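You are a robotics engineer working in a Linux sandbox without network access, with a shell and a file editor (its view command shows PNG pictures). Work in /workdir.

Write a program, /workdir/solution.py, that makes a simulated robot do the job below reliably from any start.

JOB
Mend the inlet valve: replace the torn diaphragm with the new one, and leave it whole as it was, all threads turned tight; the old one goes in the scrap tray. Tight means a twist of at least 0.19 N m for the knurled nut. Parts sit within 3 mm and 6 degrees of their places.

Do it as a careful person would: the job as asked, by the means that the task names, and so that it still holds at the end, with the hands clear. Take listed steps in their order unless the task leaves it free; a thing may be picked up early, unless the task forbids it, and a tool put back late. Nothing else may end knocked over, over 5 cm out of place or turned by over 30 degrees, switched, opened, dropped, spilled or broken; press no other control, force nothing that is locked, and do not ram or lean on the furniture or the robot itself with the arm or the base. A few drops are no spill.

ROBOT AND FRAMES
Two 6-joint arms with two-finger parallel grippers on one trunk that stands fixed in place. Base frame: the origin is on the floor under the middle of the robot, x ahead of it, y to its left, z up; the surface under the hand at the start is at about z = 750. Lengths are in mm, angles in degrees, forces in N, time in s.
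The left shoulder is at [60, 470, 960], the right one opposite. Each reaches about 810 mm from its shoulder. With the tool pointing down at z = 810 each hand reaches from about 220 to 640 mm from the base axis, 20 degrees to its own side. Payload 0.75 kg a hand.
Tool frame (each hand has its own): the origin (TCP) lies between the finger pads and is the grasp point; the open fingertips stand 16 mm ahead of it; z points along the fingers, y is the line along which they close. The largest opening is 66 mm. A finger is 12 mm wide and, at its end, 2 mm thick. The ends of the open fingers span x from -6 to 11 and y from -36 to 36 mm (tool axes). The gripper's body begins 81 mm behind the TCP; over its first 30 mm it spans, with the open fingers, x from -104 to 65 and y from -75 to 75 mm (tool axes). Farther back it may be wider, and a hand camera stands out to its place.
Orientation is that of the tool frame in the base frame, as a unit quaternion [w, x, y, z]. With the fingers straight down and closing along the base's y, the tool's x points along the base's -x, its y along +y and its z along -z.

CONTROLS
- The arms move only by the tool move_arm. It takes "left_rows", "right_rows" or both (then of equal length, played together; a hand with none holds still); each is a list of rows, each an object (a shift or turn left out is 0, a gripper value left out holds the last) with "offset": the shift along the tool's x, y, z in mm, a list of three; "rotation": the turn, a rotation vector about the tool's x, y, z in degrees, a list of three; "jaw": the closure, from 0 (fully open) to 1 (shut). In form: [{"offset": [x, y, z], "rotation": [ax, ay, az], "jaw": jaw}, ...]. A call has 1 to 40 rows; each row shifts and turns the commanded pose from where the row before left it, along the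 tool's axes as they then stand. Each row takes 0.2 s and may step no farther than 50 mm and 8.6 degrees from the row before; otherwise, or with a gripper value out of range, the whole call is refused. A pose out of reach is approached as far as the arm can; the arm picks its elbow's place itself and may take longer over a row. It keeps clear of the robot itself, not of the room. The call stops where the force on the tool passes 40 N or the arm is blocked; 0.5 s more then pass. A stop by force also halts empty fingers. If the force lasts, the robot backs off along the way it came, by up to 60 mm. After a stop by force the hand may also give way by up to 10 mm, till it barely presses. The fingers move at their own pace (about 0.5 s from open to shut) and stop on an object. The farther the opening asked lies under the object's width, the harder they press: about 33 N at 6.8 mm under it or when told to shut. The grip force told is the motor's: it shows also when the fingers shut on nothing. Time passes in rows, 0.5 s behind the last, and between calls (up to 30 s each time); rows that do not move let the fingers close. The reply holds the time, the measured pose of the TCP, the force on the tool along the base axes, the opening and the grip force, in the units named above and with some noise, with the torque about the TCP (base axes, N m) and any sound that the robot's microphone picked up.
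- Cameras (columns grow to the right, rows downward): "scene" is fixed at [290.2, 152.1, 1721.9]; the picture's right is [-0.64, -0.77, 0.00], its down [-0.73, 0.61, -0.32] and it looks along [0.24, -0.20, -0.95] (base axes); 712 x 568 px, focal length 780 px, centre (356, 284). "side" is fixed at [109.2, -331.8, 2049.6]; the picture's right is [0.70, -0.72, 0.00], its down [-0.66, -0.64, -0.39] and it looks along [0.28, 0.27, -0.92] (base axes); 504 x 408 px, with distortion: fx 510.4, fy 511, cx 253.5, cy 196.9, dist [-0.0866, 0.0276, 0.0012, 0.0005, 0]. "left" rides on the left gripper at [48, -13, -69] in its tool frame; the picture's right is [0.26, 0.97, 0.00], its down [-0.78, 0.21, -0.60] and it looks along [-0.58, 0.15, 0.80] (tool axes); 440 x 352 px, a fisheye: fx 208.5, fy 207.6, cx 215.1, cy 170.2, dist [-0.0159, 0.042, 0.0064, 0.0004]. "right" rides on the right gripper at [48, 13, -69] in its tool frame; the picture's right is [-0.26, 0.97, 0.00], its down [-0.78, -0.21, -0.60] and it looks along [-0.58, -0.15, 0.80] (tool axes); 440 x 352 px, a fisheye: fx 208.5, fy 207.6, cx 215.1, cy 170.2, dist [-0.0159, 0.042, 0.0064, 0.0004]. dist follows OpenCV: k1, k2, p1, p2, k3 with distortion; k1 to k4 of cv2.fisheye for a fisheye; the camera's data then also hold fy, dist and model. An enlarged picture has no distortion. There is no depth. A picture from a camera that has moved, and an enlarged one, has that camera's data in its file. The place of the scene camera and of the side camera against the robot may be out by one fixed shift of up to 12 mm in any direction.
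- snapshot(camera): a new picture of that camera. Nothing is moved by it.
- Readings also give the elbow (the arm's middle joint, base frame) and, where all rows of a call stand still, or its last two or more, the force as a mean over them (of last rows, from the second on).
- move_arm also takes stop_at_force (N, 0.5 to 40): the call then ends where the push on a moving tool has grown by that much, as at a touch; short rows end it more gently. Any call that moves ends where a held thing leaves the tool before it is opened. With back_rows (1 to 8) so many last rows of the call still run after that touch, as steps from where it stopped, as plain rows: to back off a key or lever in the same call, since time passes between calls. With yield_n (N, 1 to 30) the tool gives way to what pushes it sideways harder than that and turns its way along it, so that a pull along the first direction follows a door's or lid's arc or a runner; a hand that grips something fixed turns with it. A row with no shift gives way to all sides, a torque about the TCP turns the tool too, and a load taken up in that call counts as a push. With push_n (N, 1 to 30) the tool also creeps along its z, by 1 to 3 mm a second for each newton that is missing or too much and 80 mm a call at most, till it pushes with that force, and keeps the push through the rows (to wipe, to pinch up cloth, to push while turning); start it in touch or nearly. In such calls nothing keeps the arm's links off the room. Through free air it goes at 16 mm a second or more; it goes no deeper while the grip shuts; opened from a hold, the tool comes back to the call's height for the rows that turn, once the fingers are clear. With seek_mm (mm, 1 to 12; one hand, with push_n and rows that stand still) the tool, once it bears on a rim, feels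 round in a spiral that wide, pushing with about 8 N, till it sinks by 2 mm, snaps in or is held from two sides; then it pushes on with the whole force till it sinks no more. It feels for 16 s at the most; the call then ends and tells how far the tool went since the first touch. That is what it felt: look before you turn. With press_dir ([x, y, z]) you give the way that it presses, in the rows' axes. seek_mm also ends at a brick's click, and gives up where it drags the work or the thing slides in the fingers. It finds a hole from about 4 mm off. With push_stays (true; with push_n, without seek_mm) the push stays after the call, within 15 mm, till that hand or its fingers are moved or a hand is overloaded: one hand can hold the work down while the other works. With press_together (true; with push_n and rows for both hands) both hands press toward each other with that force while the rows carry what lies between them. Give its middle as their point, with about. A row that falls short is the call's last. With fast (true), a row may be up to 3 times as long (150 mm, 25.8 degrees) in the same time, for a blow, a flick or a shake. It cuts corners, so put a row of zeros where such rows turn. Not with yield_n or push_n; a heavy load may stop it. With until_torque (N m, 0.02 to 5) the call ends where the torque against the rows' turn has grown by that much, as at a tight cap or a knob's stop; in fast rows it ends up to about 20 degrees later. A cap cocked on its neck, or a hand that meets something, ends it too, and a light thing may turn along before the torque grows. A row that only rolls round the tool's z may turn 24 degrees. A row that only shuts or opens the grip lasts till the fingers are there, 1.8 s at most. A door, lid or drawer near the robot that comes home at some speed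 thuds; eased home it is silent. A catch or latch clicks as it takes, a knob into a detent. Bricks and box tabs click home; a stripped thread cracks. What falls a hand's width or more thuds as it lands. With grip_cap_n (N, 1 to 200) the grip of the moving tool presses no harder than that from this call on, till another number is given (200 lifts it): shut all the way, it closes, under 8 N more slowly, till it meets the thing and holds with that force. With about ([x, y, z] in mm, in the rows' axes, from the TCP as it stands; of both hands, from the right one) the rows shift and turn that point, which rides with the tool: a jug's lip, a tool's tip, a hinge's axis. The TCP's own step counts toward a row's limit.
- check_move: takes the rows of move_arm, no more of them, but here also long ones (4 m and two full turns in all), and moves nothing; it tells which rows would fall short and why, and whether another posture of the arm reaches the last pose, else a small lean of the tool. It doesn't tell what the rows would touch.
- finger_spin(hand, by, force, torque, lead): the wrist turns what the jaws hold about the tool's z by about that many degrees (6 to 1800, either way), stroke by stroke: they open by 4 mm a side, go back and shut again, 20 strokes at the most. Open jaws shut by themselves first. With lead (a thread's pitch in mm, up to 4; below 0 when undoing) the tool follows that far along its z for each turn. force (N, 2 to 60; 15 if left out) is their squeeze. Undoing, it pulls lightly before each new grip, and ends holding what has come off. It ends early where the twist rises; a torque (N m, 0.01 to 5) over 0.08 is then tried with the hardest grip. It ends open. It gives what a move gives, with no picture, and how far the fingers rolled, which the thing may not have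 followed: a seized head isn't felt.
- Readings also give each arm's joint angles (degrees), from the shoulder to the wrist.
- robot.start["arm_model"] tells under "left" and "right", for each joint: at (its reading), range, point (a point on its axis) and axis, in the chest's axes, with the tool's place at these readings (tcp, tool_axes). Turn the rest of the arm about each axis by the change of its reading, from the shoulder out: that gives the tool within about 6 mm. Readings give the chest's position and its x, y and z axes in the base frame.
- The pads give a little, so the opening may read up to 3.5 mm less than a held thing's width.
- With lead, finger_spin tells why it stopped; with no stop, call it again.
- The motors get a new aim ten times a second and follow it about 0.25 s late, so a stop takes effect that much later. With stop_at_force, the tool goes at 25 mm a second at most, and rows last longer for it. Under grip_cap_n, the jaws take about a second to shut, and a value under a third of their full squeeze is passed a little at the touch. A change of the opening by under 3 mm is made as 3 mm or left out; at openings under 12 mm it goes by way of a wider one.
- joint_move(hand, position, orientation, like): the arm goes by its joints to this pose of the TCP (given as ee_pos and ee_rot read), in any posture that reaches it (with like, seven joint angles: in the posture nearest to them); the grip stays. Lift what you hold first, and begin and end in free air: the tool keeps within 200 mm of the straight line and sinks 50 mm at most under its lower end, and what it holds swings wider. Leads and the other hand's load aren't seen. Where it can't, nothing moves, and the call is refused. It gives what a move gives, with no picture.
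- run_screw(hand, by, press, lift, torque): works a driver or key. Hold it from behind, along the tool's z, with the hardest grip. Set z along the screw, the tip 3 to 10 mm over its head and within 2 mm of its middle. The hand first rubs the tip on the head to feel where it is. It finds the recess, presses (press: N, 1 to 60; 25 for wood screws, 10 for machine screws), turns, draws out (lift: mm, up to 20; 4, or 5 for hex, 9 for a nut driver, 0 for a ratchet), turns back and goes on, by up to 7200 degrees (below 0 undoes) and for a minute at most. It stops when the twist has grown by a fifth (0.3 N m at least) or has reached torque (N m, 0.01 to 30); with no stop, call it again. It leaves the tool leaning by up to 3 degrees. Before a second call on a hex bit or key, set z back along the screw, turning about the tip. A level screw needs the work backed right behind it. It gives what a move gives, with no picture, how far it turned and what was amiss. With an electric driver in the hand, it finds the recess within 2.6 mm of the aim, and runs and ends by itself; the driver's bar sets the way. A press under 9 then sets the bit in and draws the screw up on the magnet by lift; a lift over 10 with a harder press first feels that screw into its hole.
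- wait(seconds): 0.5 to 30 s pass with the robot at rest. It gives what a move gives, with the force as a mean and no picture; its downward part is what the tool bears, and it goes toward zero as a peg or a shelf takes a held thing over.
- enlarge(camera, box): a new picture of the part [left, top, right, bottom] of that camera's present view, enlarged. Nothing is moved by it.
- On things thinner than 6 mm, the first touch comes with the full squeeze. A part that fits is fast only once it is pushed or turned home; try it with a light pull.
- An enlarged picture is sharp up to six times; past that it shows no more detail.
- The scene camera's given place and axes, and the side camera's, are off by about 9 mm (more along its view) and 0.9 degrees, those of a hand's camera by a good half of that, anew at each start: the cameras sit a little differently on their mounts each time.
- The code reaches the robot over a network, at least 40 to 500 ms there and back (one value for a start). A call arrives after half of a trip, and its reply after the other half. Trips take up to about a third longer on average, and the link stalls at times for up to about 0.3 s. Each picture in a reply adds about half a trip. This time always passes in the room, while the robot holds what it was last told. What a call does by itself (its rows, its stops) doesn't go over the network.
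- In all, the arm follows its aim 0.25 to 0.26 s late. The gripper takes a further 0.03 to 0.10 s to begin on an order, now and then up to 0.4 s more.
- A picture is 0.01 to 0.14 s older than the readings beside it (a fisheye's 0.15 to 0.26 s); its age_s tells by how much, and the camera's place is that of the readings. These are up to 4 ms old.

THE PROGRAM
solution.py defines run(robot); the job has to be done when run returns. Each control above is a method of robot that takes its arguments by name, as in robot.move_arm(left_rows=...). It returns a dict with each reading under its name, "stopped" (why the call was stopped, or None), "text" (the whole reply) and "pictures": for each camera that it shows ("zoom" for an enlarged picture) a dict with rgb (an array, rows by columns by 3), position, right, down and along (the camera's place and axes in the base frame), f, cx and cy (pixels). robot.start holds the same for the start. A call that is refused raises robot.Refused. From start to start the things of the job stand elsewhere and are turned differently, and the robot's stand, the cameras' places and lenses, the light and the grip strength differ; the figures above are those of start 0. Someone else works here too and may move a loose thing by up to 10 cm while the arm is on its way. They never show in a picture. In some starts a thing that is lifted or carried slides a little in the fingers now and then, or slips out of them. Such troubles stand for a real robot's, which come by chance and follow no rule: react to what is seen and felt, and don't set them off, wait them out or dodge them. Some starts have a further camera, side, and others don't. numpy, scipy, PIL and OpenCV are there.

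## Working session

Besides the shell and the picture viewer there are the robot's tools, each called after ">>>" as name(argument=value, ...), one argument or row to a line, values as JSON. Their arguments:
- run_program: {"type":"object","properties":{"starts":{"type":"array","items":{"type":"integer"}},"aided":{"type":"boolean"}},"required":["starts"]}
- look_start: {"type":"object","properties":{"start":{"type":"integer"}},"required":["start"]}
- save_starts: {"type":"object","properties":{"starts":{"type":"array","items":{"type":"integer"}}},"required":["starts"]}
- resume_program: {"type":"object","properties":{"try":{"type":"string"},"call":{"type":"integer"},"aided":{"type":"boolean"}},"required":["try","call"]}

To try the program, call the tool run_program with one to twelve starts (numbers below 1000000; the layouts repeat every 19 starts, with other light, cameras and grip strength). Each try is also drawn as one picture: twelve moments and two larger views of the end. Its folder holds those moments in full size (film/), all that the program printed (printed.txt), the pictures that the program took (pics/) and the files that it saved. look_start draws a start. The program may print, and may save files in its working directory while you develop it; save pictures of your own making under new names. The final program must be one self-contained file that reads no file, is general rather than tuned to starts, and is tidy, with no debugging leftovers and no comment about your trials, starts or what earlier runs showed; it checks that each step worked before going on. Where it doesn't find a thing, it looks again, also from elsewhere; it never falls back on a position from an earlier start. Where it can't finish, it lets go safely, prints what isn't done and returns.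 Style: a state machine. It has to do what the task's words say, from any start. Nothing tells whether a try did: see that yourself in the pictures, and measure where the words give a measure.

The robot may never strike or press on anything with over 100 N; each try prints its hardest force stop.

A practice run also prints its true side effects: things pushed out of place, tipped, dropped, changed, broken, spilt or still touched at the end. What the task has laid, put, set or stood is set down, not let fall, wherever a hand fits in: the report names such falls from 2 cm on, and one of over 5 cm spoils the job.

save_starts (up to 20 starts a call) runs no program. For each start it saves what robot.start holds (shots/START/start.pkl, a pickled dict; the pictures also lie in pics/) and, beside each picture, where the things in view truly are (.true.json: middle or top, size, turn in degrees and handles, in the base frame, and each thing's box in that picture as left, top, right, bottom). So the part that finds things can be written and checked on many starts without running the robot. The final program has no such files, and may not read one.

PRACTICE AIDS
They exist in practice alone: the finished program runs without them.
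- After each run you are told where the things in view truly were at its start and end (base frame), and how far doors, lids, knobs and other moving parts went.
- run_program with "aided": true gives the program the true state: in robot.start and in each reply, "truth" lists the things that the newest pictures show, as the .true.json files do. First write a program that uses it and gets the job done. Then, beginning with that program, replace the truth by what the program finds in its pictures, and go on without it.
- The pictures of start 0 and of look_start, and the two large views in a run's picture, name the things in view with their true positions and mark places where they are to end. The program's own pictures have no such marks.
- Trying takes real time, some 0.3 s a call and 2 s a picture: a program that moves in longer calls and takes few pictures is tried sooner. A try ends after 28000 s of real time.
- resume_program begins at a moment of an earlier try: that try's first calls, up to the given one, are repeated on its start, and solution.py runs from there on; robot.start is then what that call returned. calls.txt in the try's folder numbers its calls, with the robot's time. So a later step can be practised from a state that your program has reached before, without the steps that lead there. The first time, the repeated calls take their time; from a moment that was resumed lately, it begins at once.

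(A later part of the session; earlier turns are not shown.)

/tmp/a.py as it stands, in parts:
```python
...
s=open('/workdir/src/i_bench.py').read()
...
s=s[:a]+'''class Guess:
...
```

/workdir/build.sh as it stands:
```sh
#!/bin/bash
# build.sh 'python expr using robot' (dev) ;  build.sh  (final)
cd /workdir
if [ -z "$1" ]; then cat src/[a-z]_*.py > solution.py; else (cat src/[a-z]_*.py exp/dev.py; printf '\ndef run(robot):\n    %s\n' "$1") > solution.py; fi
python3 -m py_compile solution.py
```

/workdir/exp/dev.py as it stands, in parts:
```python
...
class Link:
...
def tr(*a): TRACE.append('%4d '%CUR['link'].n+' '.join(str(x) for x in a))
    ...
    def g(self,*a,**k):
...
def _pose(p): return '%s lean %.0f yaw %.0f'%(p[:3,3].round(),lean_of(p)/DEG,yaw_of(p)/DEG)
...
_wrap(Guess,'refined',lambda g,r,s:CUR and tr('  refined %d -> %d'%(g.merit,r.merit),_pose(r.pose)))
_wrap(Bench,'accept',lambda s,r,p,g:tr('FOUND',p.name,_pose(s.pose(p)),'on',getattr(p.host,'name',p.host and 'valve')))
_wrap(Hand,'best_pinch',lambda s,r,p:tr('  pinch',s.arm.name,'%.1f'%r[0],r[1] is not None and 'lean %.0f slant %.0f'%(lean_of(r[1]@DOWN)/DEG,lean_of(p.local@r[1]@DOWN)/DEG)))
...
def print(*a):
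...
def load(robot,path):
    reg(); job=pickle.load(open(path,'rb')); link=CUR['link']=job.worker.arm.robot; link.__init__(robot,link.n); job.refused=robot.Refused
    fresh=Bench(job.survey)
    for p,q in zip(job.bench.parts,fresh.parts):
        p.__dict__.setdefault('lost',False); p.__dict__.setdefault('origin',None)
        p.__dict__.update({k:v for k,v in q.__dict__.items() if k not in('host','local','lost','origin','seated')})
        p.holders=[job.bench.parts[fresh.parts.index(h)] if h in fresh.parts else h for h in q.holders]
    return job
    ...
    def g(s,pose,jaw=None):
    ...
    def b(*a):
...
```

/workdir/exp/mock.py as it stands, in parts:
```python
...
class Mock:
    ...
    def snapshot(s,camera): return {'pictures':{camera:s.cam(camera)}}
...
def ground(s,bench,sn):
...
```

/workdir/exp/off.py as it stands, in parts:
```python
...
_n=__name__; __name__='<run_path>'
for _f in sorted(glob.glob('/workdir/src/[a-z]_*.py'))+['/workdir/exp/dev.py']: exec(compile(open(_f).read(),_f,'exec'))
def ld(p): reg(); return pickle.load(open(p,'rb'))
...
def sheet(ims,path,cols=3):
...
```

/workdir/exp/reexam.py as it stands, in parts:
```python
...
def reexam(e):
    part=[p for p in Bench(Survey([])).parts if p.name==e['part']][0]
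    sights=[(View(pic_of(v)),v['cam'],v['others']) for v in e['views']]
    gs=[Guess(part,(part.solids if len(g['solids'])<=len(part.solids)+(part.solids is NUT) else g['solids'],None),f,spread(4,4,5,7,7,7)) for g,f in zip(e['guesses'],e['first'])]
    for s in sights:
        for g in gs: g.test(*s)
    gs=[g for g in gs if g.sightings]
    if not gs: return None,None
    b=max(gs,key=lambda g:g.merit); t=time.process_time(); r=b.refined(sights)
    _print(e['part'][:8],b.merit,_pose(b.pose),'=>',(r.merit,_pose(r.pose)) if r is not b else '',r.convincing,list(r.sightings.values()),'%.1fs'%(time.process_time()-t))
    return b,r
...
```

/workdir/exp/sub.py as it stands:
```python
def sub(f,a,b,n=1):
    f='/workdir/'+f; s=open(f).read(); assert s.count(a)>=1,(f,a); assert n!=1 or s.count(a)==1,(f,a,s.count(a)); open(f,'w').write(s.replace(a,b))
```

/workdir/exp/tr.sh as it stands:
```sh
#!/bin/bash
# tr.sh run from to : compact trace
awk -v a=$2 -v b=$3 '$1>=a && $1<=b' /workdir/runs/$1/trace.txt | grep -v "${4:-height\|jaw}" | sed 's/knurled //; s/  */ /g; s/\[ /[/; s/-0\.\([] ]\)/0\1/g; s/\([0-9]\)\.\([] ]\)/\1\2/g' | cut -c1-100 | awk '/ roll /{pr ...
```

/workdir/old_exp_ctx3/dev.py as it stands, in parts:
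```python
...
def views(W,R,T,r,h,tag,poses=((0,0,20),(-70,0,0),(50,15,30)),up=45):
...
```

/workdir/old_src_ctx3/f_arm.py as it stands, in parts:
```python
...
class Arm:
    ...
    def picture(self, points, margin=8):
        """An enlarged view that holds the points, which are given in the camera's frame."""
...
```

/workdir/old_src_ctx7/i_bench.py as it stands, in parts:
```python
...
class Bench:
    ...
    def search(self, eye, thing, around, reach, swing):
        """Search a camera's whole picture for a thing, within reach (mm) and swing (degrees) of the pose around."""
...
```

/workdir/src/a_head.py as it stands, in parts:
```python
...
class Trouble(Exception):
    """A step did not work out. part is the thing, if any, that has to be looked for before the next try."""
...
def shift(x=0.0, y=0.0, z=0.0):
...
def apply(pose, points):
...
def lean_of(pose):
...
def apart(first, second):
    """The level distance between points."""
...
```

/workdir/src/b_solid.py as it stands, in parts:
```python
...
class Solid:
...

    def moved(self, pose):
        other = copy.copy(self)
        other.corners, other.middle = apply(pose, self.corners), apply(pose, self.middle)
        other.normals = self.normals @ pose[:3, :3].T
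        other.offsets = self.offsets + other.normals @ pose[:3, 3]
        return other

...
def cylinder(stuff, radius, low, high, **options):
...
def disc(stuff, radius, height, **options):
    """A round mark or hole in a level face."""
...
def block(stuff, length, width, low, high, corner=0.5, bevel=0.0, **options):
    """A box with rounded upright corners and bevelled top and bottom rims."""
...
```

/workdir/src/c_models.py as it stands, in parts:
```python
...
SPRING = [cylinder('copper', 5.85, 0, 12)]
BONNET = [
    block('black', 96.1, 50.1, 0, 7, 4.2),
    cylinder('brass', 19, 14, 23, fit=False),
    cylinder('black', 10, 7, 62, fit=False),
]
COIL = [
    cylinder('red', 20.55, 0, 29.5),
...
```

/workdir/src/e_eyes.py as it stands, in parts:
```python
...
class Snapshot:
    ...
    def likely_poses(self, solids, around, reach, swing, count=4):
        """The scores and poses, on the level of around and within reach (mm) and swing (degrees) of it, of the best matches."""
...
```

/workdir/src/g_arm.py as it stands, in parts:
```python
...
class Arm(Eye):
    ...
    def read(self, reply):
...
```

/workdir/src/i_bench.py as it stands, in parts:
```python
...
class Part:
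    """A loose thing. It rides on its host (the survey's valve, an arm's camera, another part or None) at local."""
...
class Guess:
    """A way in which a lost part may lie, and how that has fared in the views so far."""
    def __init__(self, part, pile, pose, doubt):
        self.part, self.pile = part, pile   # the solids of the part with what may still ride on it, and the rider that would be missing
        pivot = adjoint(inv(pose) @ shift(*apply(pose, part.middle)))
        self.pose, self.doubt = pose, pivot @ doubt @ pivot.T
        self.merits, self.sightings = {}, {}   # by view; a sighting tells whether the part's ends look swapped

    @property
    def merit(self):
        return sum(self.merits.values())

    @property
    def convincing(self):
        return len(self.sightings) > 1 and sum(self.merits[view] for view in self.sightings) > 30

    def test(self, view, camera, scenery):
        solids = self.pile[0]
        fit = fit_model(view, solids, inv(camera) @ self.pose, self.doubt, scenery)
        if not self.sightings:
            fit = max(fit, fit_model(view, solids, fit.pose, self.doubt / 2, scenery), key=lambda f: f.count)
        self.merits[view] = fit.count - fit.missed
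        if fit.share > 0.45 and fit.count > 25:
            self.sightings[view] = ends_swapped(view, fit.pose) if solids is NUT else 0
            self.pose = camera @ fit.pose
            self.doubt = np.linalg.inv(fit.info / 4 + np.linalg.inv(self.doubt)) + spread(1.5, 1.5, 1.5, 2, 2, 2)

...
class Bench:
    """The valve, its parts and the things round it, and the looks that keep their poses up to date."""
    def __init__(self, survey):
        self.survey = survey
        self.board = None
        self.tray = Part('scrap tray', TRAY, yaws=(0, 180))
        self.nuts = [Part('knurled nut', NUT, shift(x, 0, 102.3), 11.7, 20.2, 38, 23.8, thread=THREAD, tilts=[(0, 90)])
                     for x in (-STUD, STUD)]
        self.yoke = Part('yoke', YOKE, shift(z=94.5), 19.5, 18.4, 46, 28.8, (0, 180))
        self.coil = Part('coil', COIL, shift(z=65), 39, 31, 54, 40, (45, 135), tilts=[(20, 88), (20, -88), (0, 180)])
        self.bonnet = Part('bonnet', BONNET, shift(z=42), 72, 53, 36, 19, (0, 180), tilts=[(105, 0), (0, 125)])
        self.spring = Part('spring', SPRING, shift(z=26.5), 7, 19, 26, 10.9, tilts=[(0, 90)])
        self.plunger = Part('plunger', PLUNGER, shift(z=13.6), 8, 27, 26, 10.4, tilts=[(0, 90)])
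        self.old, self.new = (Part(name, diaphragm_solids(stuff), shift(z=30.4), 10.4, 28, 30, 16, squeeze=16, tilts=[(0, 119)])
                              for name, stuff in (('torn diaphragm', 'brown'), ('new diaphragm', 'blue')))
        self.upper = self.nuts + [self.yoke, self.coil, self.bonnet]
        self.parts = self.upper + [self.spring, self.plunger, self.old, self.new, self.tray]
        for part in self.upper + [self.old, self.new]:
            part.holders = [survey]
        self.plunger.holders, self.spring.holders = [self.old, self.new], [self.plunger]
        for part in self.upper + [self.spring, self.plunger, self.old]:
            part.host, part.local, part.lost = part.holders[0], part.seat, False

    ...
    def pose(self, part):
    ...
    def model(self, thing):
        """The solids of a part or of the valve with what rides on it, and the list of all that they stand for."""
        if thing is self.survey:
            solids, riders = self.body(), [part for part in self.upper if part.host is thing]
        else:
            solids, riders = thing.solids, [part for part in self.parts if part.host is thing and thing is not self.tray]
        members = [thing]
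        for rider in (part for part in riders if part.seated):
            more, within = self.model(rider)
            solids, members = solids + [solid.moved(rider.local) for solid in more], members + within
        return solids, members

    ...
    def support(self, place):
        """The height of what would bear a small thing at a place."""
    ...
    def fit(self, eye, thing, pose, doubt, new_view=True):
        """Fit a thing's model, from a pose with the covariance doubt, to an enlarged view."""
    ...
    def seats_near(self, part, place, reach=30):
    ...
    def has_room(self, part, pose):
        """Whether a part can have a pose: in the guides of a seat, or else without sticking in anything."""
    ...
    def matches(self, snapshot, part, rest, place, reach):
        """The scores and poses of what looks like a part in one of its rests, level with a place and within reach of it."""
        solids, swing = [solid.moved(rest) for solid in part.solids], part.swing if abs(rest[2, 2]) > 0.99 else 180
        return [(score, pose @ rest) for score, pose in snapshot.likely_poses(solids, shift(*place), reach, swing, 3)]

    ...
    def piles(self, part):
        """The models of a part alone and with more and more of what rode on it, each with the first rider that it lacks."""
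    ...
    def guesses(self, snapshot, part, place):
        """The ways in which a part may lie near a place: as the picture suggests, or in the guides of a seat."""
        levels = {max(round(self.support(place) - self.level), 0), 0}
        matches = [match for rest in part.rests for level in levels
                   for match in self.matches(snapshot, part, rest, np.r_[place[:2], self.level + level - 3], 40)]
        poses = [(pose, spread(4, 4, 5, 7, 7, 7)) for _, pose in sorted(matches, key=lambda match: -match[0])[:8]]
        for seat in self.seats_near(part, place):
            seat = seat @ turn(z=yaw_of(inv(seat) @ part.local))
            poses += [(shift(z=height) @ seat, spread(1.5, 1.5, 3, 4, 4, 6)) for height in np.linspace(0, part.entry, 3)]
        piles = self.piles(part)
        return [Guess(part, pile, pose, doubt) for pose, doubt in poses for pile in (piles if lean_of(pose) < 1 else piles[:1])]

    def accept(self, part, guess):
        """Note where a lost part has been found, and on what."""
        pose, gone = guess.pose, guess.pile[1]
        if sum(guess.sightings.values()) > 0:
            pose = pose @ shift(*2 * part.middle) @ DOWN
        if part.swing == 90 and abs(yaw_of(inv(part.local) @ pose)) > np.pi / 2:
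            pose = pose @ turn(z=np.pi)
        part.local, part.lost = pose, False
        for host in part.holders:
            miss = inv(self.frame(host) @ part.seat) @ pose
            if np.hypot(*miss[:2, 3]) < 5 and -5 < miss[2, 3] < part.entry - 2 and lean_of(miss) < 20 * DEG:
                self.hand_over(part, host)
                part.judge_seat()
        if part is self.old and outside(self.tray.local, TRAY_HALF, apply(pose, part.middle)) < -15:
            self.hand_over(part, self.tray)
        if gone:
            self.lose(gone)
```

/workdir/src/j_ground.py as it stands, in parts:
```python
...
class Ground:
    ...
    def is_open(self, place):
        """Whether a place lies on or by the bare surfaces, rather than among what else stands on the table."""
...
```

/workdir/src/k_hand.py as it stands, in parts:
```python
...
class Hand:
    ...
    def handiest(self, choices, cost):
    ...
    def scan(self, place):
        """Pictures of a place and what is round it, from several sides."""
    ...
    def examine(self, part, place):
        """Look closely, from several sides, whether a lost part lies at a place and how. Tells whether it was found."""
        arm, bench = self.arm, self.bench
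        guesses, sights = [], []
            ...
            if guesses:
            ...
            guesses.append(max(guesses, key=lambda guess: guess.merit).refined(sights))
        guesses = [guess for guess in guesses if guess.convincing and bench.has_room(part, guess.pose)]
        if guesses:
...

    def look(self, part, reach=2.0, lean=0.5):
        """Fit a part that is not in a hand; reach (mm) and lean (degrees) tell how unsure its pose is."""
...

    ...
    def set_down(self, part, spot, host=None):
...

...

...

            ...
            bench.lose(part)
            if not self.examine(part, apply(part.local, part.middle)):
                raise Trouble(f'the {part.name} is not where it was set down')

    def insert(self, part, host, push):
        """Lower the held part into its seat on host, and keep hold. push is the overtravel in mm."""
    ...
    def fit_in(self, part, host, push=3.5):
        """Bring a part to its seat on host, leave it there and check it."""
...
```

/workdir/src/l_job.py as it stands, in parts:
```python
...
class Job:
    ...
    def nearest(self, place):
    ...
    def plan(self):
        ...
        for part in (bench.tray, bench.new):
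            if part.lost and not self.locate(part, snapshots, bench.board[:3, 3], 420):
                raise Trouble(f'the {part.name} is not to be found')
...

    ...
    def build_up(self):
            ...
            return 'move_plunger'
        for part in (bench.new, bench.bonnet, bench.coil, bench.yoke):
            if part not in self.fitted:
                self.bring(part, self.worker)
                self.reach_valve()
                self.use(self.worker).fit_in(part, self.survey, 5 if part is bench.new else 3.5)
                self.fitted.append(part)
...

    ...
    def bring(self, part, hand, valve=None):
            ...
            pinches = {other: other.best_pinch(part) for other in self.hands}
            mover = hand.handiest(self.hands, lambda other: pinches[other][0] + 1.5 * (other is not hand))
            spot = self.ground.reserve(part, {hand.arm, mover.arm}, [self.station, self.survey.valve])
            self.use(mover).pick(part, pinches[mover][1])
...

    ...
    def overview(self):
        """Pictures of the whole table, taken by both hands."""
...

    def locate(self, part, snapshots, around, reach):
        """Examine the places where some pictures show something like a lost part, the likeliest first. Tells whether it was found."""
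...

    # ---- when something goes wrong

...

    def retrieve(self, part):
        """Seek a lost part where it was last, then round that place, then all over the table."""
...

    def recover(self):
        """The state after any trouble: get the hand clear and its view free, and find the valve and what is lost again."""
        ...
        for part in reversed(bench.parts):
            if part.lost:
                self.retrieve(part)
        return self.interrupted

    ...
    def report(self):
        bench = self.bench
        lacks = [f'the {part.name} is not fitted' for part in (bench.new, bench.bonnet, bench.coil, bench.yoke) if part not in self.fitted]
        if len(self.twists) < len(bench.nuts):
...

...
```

```bash
cd /workdir && exp/tr.sh 048_start101 284 700 'height\|jaw\|see#\|spot\|settle\|sink\|STATE' | cut -c1-70 | awk '/exam#/{l=$0; next}{if(l)print l; l=""; print}'
```

```text
 284 PICK right yoke t 417
 296 SET_DOWN right yoke t 433
 299 SPILL yoke 0 (-6, -6, 0) [478 -150 907] lean 0 yaw -81
 304 PRINT strip: spilt yoke
 311 EXAMINE right yoke t 449
 322 exam#1 0/0.00/L0; 0/0.00/L0; -3/0.00/L0
 322 refined -71 -> -71 [482 -142 853] lean 3 yaw -81
 331 EXAMINE right yoke t 486
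 341 exam#2 0/0.00/L0; 0/0.00/L0; -14/0.62/L2
 341 refined -14 -> -14 [489 -202 768] lean 2 yaw 9
 341 EXAMINE right yoke t 504
 352 exam#4 0/0.00/L0; -3/0.74/L4; -45/0.24/L0
 352 refined -3 -> -3 [503 -112 786] lean 4 yaw -80
 352 EXAMINE right yoke t 523
 364 exam#7 -106/0.13/L0; -109/0.12/L0; -114/0.12/L0
 364 EXAMINE right yoke t 544
 374 exam#8 8/0.67/L0; -32/0.29/L3; -50/0.14/L0
 374 refined -32 -> 45 [475 -85 760] lean 17 yaw 8
 396 EXAMINE right yoke t 604
 406 exam#9 322/0.97/L1; -277/0.17/L0; -312/0.22/L0
 406 refined 322 -> 322 [281 -144 749] lean 1 yaw -53
 406 FOUND yoke [281 -144 749] lean 1 yaw -53 on None
 406 PICK right coil t 620
 420 SET_DOWN right coil t 639
 423 SPILL coil 0 (-10, -10, 0) [472 -154 906] lean 0 yaw -81
 428 PRINT strip: spilt coil
 435 EXAMINE right coil t 654
 447 exam#12 0/0.00/L90; -62/0.24/L90; -63/0.09/L0
 456 EXAMINE right coil t 693
 466 exam#13 275/0.73/L91; -76/0.36/L90; -115/0.46/L90
 466 refined 275 -> 275 [390 -206 781] lean 91 yaw 53
 466 FOUND coil [390 -206 781] lean 91 yaw 53 on None
 466 pinch right 12.4 lean 54 slant 39
 466 pinch left inf False
 466 PICK right coil t 715
 480 SET_DOWN right coil t 736
 491 EXAMINE right coil t 753
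 502 exam#14 271/0.86/L0; -106/0.45/L178; -222/0.39/L0
 502 refined 271 -> 271 [296 -251 753] lean 0 yaw -99
 502 FOUND coil [296 -251 753] lean 0 yaw -99 on None
 502 PICK right bonnet t 774
 513 SET_DOWN right bonnet t 794
 516 SPILL bonnet 0 (-8, -8, 0) [473 -153 902] lean 2 yaw -81
 521 PRINT strip: spilt bonnet
 528 EXAMINE right bonnet t 809
 538 exam#15 2/0.53/L107; -6/0.00/L0; -67/0.15/L125
 538 refined 2 -> 108 [449 -177 749] lean 69 yaw 99
 547 EXAMINE right bonnet t 846
 558 exam#17 0/0.00/L0; -17/0.09/L110; -58/0.22/L125
 558 refined -17 -> 120 [523 -120 780] lean 111 yaw -80
 558 EXAMINE right bonnet t 865
 569 exam#19 4/0.51/L107; -67/0.22/L105; -74/0.45/L125
 569 refined 4 -> 79 [453 -140 799] lean 117 yaw -81
 569 EXAMINE right bonnet t 886
 581 exam#22 -40/0.02/L125; -43/0.35/L105; -54/0.28/L125
 581 EXAMINE right bonnet t 909
 591 exam#23 28/0.00/L3; -74/0.00/L93; -122/0.02/L125
 591 refined 28 -> 28 [494 -193 756] lean 3 yaw 9
 591 EXAMINE right bonnet t 929
 603 exam#26 -19/0.31/L105; -28/0.20/L125; -74/0.00/L0
 625 EXAMINE right bonnet t 987
 636 exam#27 -62/0.43/L16; -86/0.25/L125; -112/0.39/L105
 636 refined -62 -> -62 [720 -80 758] lean 16 yaw 68
 636 EXAMINE right bonnet t 1006
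 647 exam#28 52/0.53/L106; -132/0.12/L120; -159/0.44/L125
 647 refined 52 -> 52 [693 -173 771] lean 106 yaw 85
 647 FOUND bonnet [693 -173 771] lean 106 yaw -95 on None
 647 pinch right inf False
 647 pinch left inf False
 647 PRINT strip: the right arm does not reach far enough
 654 pinch right inf False
 654 pinch left inf False
 654 PRINT strip: the right arm does not reach far enough
 661 pinch right inf False
 661 pinch left inf False
 661 PRINT strip: the right arm does not reach far enough
 661 PRINT Not done: strip is given up.
 663 PRINT Not done: the new diaphragm is not fitted; the bonnet is no
```

```bash
cd /workdir && cat > /tmp/b.py <<'E'
exec(open('/workdir/exp/off.py').read())
sn=ld(sorted(glob.glob('/workdir/runs/048_start101/overview*.pkl'))[-1])
sheet([s.picture['rgb'] for s in sn[:3]],'/tmp/o.png',3)
E
python3 -W ignore /tmp/b.py
```

```text
(no output)
```

View /tmp/o.png

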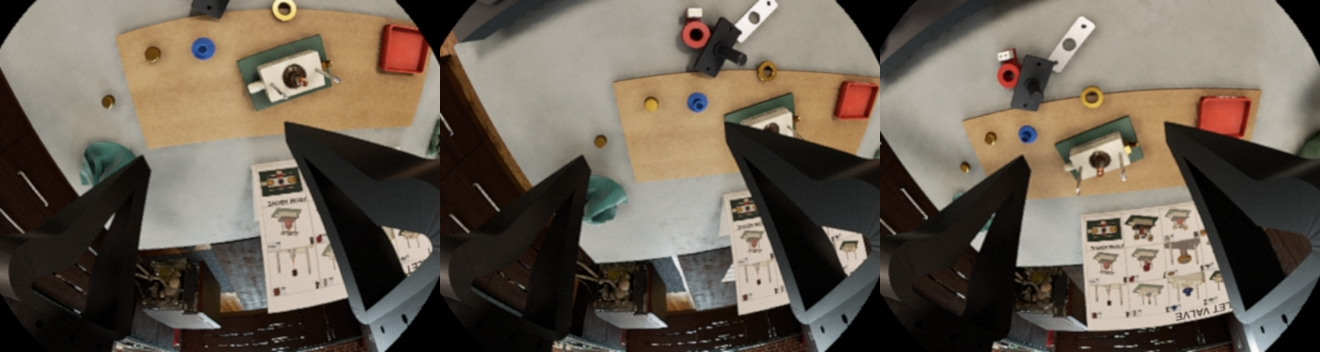

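```bash
cd /workdir && cp -r src /tmp/src_b && cat > /tmp/a.py <<'E'
exec(open('/workdir/exp/sub.py').read())
# ring as a part
sub('src/c_models.py','''BONNET = [
    block('black', 96.1, 50.1, 0, 7, 4.2),
    cylinder('brass', 19, 14, 23, fit=False),
    cylinder('black', 10, 7, 62, fit=False),
]
''','''BONNET = [block('black', 96.1, 50.1, 0, 7, 4.2), cylinder('black', 10, 7, 62, fit=False)]
RING = [cylinder('brass', 19, 0, 9), disc('any', 10.3, 9, fit=False)]
''')
sub('src/b_solid.py','''    def moved(self, pose):
        other = copy.copy(self)
''','''    def moved(self, pose, fit=True):
        other = copy.copy(self)
        other.fit = self.fit and fit
''')
sub('src/i_bench.py','''        self.spring = Part(''','''        self.ring = Part('spacer ring', RING, shift(z=14), 48, 18.4, 52, 37, tilts=[(0, 90)])
        self.spring = Part(''')
sub('src/i_bench.py',"self.upper + [self.spring, self.plunger, self.old, self.new, self.tray]","self.upper + [self.spring, self.plunger, self.old, self.new, self.tray]\n        self.parts.insert(0, self.ring)")
sub('src/i_bench.py',"""self.parts = self.upper + [self.spring, self.plunger, self.old, self.new, self.tray]
        self.parts.insert(0, self.ring)""","self.parts = [self.ring, self.spring, self.plunger, self.old, self.new] + self.upper + [self.tray]   # riders first")
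sub('src/i_bench.py',"""        self.plunger.holders, self.spring.holders = [self.old, self.new], [self.plunger]
        for part in self.upper + [self.spring, self.plunger, self.old]:""","""        self.plunger.holders, self.spring.holders, self.ring.holders = [self.old, self.new], [self.plunger], [self.bonnet]
        for part in self.upper + [self.ring, self.spring, self.plunger, self.old]:""")
sub('src/i_bench.py',"""            solids, members = solids + [solid.moved(rider.local) for solid in more], members + within""","""            solids = solids + [solid.moved(rider.local, fit=rider is not self.ring) for solid in more]   # the ring has much play
            members += within""")
sub('src/l_job.py',"""        for part in (bench.new, bench.bonnet, bench.coil, bench.yoke):
            if part not in self.fitted:""","""        for part in bench.stack:
            if part not in self.fitted:""")
sub('src/l_job.py',"fit_in(part, self.survey, 5 if","fit_in(part, part.holders[0], 5 if")
sub('src/l_job.py',"for part in (bench.new, bench.bonnet, bench.coil, bench.yoke) if","for part in bench.stack if")
sub('src/i_bench.py',"""        self.parts = [self.ring,""","""        self.stack = [self.new, self.bonnet, self.ring, self.coil, self.yoke]   # in the order in which they go on
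        self.parts = [self.ring,""")
# ranking
sub('src/i_bench.py','''        self.merits, self.sightings = {}, {}   # by view; a sighting tells whether the part's ends look swapped

    @property
    def merit(self):
        return sum(self.merits.values())

    @property
    def convincing(self):
        return len(self.sightings) > 1 and sum(self.merits[view] for view in self.sightings) > 30
''','''        self.tests, self.sightings = {}, {}   # by view: its fit, and whether the part's ends look swapped in it

    @property
    def merit(self):
        return sum(fit.count - fit.missed for fit in self.tests.values())

    @property
    def trust(self):
        """The share of the outline that was found in the two best views."""
        return sum(sorted(self.tests[view].share for view in self.sightings)[-2:]) / 2
''')
sub('src/i_bench.py',"self.merits[view] = fit.count - fit.missed","self.tests[view] = fit")
s=open('/workdir/src/k_hand.py').read()
a=s.index('        guesses = [guess for guess in guesses if guess.convincing'); b=s.index('    def look(self')
s=s[:a]+'''        guesses = [guess for guess in guesses if guess.trust > 0.53 and bench.has_room(part, guess.pose)]
        return max(guesses, key=lambda guess: guess.merit, default=None)

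'''+s[b:]
s=s.replace("lies at a place and how. Tells whether it was found.","lies at a place and how. Gives the best guess, or None.")
s=s.replace('''            if not self.examine(part, apply(part.local, part.middle)):
                raise Trouble(f'the {part.name} is not where it was set down')
''','''            guess = self.examine(part, apply(part.local, part.middle))
            if not guess:
                raise Trouble(f'the {part.name} is not where it was set down')
            bench.accept(guess)
''')
open('/workdir/src/k_hand.py','w').write(s)
sub('src/i_bench.py',"def accept(self, part, guess):","def accept(self, guess):")
sub('src/i_bench.py',"pose, gone = guess.pose, guess.pile[1]","part, pose, gone = guess.part, guess.pose, guess.pile[1]")
s=open('/workdir/src/l_job.py').read()
a=s.index('    def locate('); b=s.index('    # ---- when something')
s=s[:a]+'''    def leads(self, part, snapshots, around, reach, count):
        """The places where some pictures show something like a lost part, the likeliest first."""
        places = []
        for rests, most in ((part.rests[:1], count // 2), (part.rests, count)):
            suspects = [suspect for snapshot in snapshots for rest in rests for suspect in self.bench.suspects(snapshot, part, rest, around, reach)]
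            for _, place in sorted(suspects, key=lambda suspect: -suspect[0]):
                if len(places) < most and self.ground.is_open(place) and all(apart(place, other) > 30 for other in places):
                    places.append(place)
                    yield place

    def locate(self, part, places):
        """Examine places till a lost part shows beyond doubt, or else take the best guess. Tells whether there was one."""
        guesses = []
        for place in places:
            guess = self.nearest(place).examine(part, place)
            if guess:
                guesses.append(guess)
                if guess.trust > 0.7 and guess.merit > 130:
                    break
        if guesses:
            self.bench.accept(max(guesses, key=lambda guess: guess.merit))
        return bool(guesses)

'''+s[b:]
s=s.replace("not self.locate(part, snapshots, bench.board[:3, 3], 420):","not self.locate(part, self.leads(part, snapshots, bench.board[:3, 3], 420, 4)):")
a=s.index('    def retrieve('); b=s.index('    def recover(')
s=s[:a]+'''    def trail(self, part):
        """Where to seek a lost part: at its seat if it was there, then round its last place, then all over the table."""
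        bench = self.bench
        place = np.r_[part.local[:2, 3], bench.support(part.local[:3, 3])]
        if bench.seats_near(part, place):
            yield place
        yield from self.leads(part, self.nearest(place).scan(place), place, 220, 3)
        yield from self.leads(part, self.overview(), bench.board[:3, 3], 420, 5)

'''+s[b:]
s=s.replace('''            if part.lost:
                self.retrieve(part)
''','''            if part.lost and not self.locate(part, self.trail(part)):
                print(f'The {part.name} shows nowhere; it will be felt for where it came from.')
                (part.host, part.local), part.lost = part.origin, False
''')
s=s.replace('''            mover = hand.handiest(self.hands, lambda other: pinches[other][0] + 1.5 * (other is not hand))
''','''            mover = min(self.hands, key=lambda other: pinches[other][0] + 1.5 * (other is not hand))
            if pinches[mover][1] is None:
                raise Trouble(f'no hand gets at the {part.name}', part)
''')
open('/workdir/src/l_job.py','w').write(s)
sub('exp/dev.py',"lambda s,r,p,g:tr('FOUND',p.name,_pose(s.pose(p)),'on',getattr(p.host,'name',p.host and 'valve'))","lambda s,r,g:tr('FOUND',g.part.name,_pose(s.pose(g.part)),'on',getattr(g.part.host,'name',g.part.host and 'valve'),'%d %.2f'%(g.merit,g.trust))")
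sub('exp/reexam.py',"r.convincing","'%.2f'%r.trust")
E
python3 /tmp/a.py; for r in runs/046*; do grep -B1 "FOUND scrap\|FOUND new" $r/trace.txt | grep exam | head -2 | awk '{printf "%s ", $3}'; done; echo
```

```text
509/0.83/L0; 736/0.81/L0; 576/0.87/L0; 647/0.76/L0; 350/0.61/L0; 691/0.81/L0; 204/0.56/L0; 793/0.83/L0; 463/0.75/L1; 712/0.79/L0; 421/0.62/L1; 714/0.81/L0; 496/0.81/L0; 767/0.81/L0; 524/0.87/L1; 715/0.80/L0; 587/0.87/L1; 726/0.81/L0; 280/0.57/L0; 825/0.87/L0; 487/0.72/L0; 723/0.79/L0; 444/0.81/L1; 812/0.82/L1; 
```

```bash
cd /workdir && cat > /tmp/a.py <<'E'
exec(open('/workdir/exp/sub.py').read())
sub('src/i_bench.py','''        piles = self.piles(part)
        return [Guess(part, pile, pose, doubt) for pose, doubt in poses for pile in (piles if lean_of(pose) < 1 else piles[:1])]''','''        return [Guess(part, pile, pose, doubt) for pose, doubt in poses for pile in self.piles(part)]''')
sub('src/i_bench.py','''        solids, swing = [solid.moved(rest) for solid in part.solids], part.swing if abs(rest[2, 2]) > 0.99 else 180
        return [(score, pose @ rest) for score, pose in snapshot.likely_poses(solids, shift(*place), reach, swing, 3)]''','''        swing = part.swing if abs(rest[2, 2]) > 0.99 else 180
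        models = [[solid.moved(rest) for solid in solids] for solids, _ in self.piles(part)[:2]]
        return [(score, pose @ rest) for solids in models for score, pose in snapshot.likely_poses(solids, shift(*place), reach, swing, 3)]''')
sub('exp/dev.py','''    fresh=Bench(job.survey)
''','''    fresh=Bench(job.survey); b=job.bench
    if not hasattr(b,'ring'):
        b.ring=copy.copy(fresh.ring); b.ring.host=b.bonnet; b.stack=[b.new,b.bonnet,b.ring,b.coil,b.yoke]; b.parts=[b.ring,b.spring,b.plunger,b.old,b.new]+b.upper+[b.tray]
''')
E
python3 /tmp/a.py; ./build.sh "drive(begin(robot))" && python3 -W ignore exp/mock.py 0 | tail -3; ./build.sh "drive(spill(load(robot,'/workdir/runs/048_start101/s0502_strip.pkl'),[('bonnet',0,(-8,-8,0))]),'run_nuts_down')"; ls runs/048_start101/s*.pkl; head -3 runs/048_start101/calls.txt | cut -c1-80
```

```text
The valve is mended, and the torn diaphragm lies in the scrap tray. @801
twists [0.35, 0.35]
mock 0 t 1170 calls 801
runs/048_start101/s0284_strip.pkl
runs/048_start101/s0304_recover.pkl
runs/048_start101/s0406_strip.pkl
runs/048_start101/s0428_recover.pkl
runs/048_start101/s0466_strip.pkl
runs/048_start101/s0521_recover.pkl
runs/048_start101/s0647_recover.pkl
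runs/048_start101/s0647_strip.pkl
runs/048_start101/s0654_recover.pkl
runs/048_start101/s0654_strip.pkl
runs/048_start101/s0661_strip.pkl
runs/048_start101/s0663_done.pkl
runs/048_start101/shots.pkl
1 0.8 s joint_move
2 2.8 s move_arm
3 3.6 s joint_move
```

```bash
cd /workdir && ./build.sh "job=load(robot,'/workdir/runs/048_start101/s0521_recover.pkl'); job.failures={'strip':4,'build_up':4}; drive(job,'run_nuts_down')"
```

```text
(no output)
```

>>> resume_program(
  try="048_start101",
  call=521,
  aided=true,
)

```text
start 101: the program ran to its end; ended at 1559 s after 502 calls; force stops 0; side effects: none; picture: runs/049_start101/film.png
truly, at the start (base frame, mm): inlet valve body middle [491.0, -140.0, 816.0], turned -83.0 degrees; new diaphragm middle [421.0, -267.0, 770.0], turned -145.0 degrees; valve bonnet middle [491.0, -140.0, 832.0], turned -83.0 degrees; solenoid coil middle [480.0, -141.0, 839.0], turned -83.0 degrees; yoke plate middle [491.0, -140.0, 857.0], turned -83.0 degrees; coil plug middle [456.0, -144.0, 842.0], turned -83.0 degrees; knurled nut middle [486.0, -102.0, 869.0], turned -83.0 degrees; knurled nut middle [496.0, -178.0, 869.0], turned -83.0 degrees; inlet scrap top [463.0, 113.0, 763.0], turned -96.0 degrees; scrap tray middle [463.0, 113.0, 770.0], turned -96.0 degrees; inlet valve parts board middle [498.0, -108.0, 754.0], turned -96.0 degrees; teal napkin middle [619.0, -556.0, 769.0], its own corners [[691.0, -564.0, 752.0], [665.0, -637.0, 751.0], [624.0, -586.0, 799.0], [642.0, -472.0, 751.0]], 26% lying open
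truly, at the end (base frame, mm): inlet valve body middle [488.0, -139.0, 816.0], turned -80.0 degrees; new diaphragm middle [488.0, -139.0, 800.0], turned -22.0 degrees; valve bonnet middle [489.0, -140.0, 832.0], turned -80.0 degrees; solenoid coil middle [477.0, -141.0, 839.0], turned -80.0 degrees; yoke plate middle [489.0, -139.0, 858.0], turned -80.0 degrees; coil plug middle [454.0, -145.0, 842.0], turned -81.0 degrees; knurled nut middle [404.0, -347.0, 766.0], turned 8.0 degrees; knurled nut middle [456.0, -466.0, 757.0], turned -24.0 degrees; torn diaphragm middle [305.0, -32.0, 761.0], turned -149.0 degrees; inlet scrap top [463.0, 113.0, 763.0], turned -96.0 degrees; inlet valve parts board middle [498.0, -108.0, 754.0], turned -96.0 degrees; scrap tray middle [463.0, 113.0, 770.0], turned -96.0 degrees; inlet valve leaflet middle [783.0, -42.0, 883.0], turned -95.0 degrees; green shorts middle [702.0, 428.0, 781.0], its own corners (two of the hem, then the upper outer ends) [[743.0, 475.0, 751.0], [636.0, 455.0, 751.0], [624.0, 444.0, 784.0], [699.0, 534.0, 752.0]], the middle of its top edge [622.0, 394.0, 807.0], 22% lying open
strip: the grip on the bonnet is 0.0 mm wide @707
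```

```bash
cd /workdir; cat > exp/ev.sh <<'E'
#!/bin/bash
# ev.sh run from to : events only
/workdir/exp/tr.sh $1 $2 $3 'height\|jaw\|see#\|spot\|settle\|sink\|STATE\|poise\|dip\|refined\|shove\| roll ' | cut -c1-80 | awk '/exam#/{l=$0; next}{if(l)print l; l=""; print}'
E
chmod +x exp/ev.sh; exp/ev.sh 049_start101 521 1030; exp/tr.sh 049_start101 690 707 xx
```

```text
 528 EXAMINE right bonnet t 809
 538 exam#0 3/0.00/L0-sp; -3/0.00/L0; -27/0.00/L0-sp
 547 EXAMINE right bonnet t 849
 557 exam#1 44/0.73/L2-sp; 29/0.67/L2; -17/0.00/L0-sp
 557 EXAMINE right bonnet t 872
 568 exam#3 1/0.39/L108-sp; -40/0.31/L108; -50/0.00/L129-sp
 568 EXAMINE right bonnet t 904
 580 exam#6 -25/0.06/L125-sp; -52/0.00/L105-sp; -52/0.17/L105
 602 EXAMINE right bonnet t 973
 614 exam#9 -15/0.00/L125-sp; -16/0.17/L125-sp; -21/0.00/L125-sp
 616 EXAMINE left bonnet t 997
 628 exam#11 -34/0.15/L114-sp; -113/0.10/L105-sp; -113/0.10/L105-sp
 631 EXAMINE right bonnet t 1053
 641 exam#12 57/0.67/L13-sp; -43/0.51/L123-sp; -63/0.51/L124
 641 FOUND bonnet [322 -223 770] lean 27 yaw -39 on None 333 0.90
 641 EXAMINE right spacer ring t 1072
 653 exam#15 0/0.00/L0; -21/0.08/L90; -23/0.07/L90
 662 EXAMINE right spacer ring t 1110
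 672 exam#16 270/0.96/L2; -25/0.38/L54; -87/0.36/L48
 672 FOUND spacer ring [376 -132 759] lean 2 yaw -1 on None 270 0.91
 672 pinch right 3.8 lean 9 slant 9
 672 pinch left inf False
 672 PICK right coil t 1127
 683 SET_DOWN right coil t 1150
 695 pinch right 0.7 lean 27 slant 0
 695 pinch left inf False
 695 PICK right bonnet t 1164
 707 PRINT strip: the grip on the bonnet is 0.0 mm wide
 724 EXAMINE right bonnet t 1203
 734 exam#17 284/0.93/L18; -139/0.17/L124; -142/0.25/L126
 734 FOUND bonnet [324 -220 758] lean 18 yaw -46 on None 284 0.92
 734 pinch right 0.4 lean 18 slant 0
 734 pinch left inf False
 734 PICK right bonnet t 1222
 745 SET_DOWN right bonnet t 1246
 761 PICK right plunger t 1267
 772 spring_shows True
 772 PICK right plunger t 1281
 772 INSERT right plunger t 1281
 790 sits True [-0.3 -0.2 -0.5 0.7 1 59.9]
 790 spring_shows True
 790 PICK right torn diaphragm t 1301
 802 SET_DOWN right torn diaphragm t 1320
 814 PICK right new diaphragm t 1335
 828 INSERT right new diaphragm t 1352
 847 sits True [0.1 0.8 0.2 1 0 -75.2]
 847 spring_shows True
 847 PICK right bonnet t 1372
 859 INSERT right bonnet t 1387
 889 sits True [0 0.7 -0.4 -0.4 0.2 -0.1]
 889 PICK right spacer ring t 1418
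 902 INSERT right spacer ring t 1433
 931 sits True [0.1 0.7 -1.4 -0.8 0.5 105.2]
 931 PICK right coil t 1460
 943 INSERT right coil t 1475
 968 sits True [0.4 -0.3 -0.4 -0.2 -0.2 -0.1]
 968 PICK right yoke t 1501
 980 INSERT right yoke t 1515
1023 sits True [-0.2 0.2 0.2 -0.6 -0.7 0 ]
 691 sink left 3.7 [1 0.5] F 19.3
 693 jaw 54 54.1
 695 see#5 r coil 0.76 n186 [0.5 -0.4 1.5 0.2 0 1.9]
 695 pinch right 0.7 lean 27 slant 0
 695 pinch left inf False
 695 spot bonnet [352 -492 750]
 695 PICK right bonnet t 1164
 700 see#6 r bonnet 0.52 n100 [1.4 -1.3 2.8 3.6 2.7 -6.4]
 701 see#7 r bonnet 0.61 n93 [-0.6 0.1 1.4 6.7 3.8 -5.7]
 703 see#8 r bonnet 0.32 n65 [0.1 -2 -1.6 0.1 0 -0.1]
 704 see#9 r bonnet 0.51 n73 [2.1 -2.5 1.8 7.1 1.1 0.9]
 706 settle [-0.1 0.8 0.1]
 707 jaw 0 0.0
 707 PRINT strip: the grip on the bonnet is 0.0 mm wide
 707 === STATE recover t 1180
```

```bash
cd /workdir; cat > exp/stats.py <<'E'
import sys,glob,re,collections
T=collections.defaultdict(list); V=[]
for r in sorted(sum([glob.glob(f'/workdir/runs/{a}_*') for a in sys.argv[1:]],[])):
    cur=None; sh=[]
    for l in open(r+'/trace.txt'):
        w=l.split()
        if len(w)<2: continue
        if w[1]=='INSERT': cur=' '.join(w[3:-2]); T[cur].append(0)
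        if w[1]=='poise' and cur: T[cur][-1]+=1
        m=re.search(r'see#\d+ [rl] valve (\S+)',l)
        if m: sh.append(float(m.group(1)))
    V.append('%s:%.2f/%.2f'%(r[-3:],min(sh),sorted(sh)[len(sh)//2]))
for k,v in T.items(): print(k,sorted(collections.Counter(v).items()))
print(' '.join(V))
E
python3 exp/stats.py 043 046 049
```

```text
plunger [(1, 24)]
new diaphragm [(1, 22), (3, 2)]
bonnet [(0, 1), (1, 19), (2, 5)]
coil [(1, 22), (2, 1), (5, 1)]
yoke [(1, 18), (2, 4), (3, 2)]
knurled nut [(0, 1), (1, 41), (2, 2), (3, 1)]
spacer ring [(1, 1)]
100:0.68/0.86 101:0.68/0.86 102:0.52/0.75 103:0.14/0.86 104:0.60/0.84 105:0.08/0.55 106:0.57/0.82 107:0.67/0.79 108:0.65/0.83 109:0.65/0.90 110:0.09/0.86 111:0.59/0.77 105:0.57/0.80 109:0.64/0.85 112:0.63/0.85 113:0.65/0.84 114:0.62/0.85 115:0.69/0.82 116:0.57/0.82 117:0.72/0.88 118:0.70/0.85 119:0.71/0.83 120:0.71/0.84 121:0.62/0.79 101:0.81/0.93
```

```bash
cd /workdir && for r in 105 114 112 121; do echo "== $r"; awk '/STATE tighten/{f=1} /STATE scrap_old/{f=0} f' runs/046_start$r/trace.txt | awk '/TWIST/{printf "\nT: "} / roll /{printf "%s ", $7} /settle/{printf "| "}'; echo; done
```

```text
== 105

T: | | -0.01 0.01 0.02 0.03 0.04 0.06 0.11 0.03 0.07 0.26 
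T: | | 0.09 0.06 0.08 0.14 0.15 0.17 0.17 0.19 0.25 0.26 0.30 0.33 
T: | | 0.33 0.25 
T: | | 0.29 0.37 
== 114

T: | | 0.04 0.03 0.03 0.05 0.05 0.05 0.11 0.06 0.07 0.18 
T: | | 0.06 0.14 0.08 0.16 0.17 0.19 0.19 0.16 0.22 0.24 0.30 0.29 
T: | | 0.32 0.26 
T: | | 0.35 
== 112

T: | | -0.01 -0.02 0.04 0.02 -0.02 0.08 0.00 0.01 0.09 0.25 
T: | | 0.10 0.07 0.12 0.11 0.14 0.17 0.13 0.17 0.23 0.30 0.27 
T: | | 0.34 0.31 
T: | | 0.32 0.37 
== 121

T: | | 0.05 0.01 0.03 -0.01 -0.02 0.07 0.01 0.03 0.09 0.27 
T: | | 0.09 0.15 0.15 0.15 0.18 0.19 0.21 0.21 0.23 0.16 0.23 0.30 0.35 
T: | | 0.27 0.21 0.29 0.44 
T: | | 0.36 
```

```bash
cd /workdir && ./build.sh "drive(begin(robot))"
```

```text
(no output)
```

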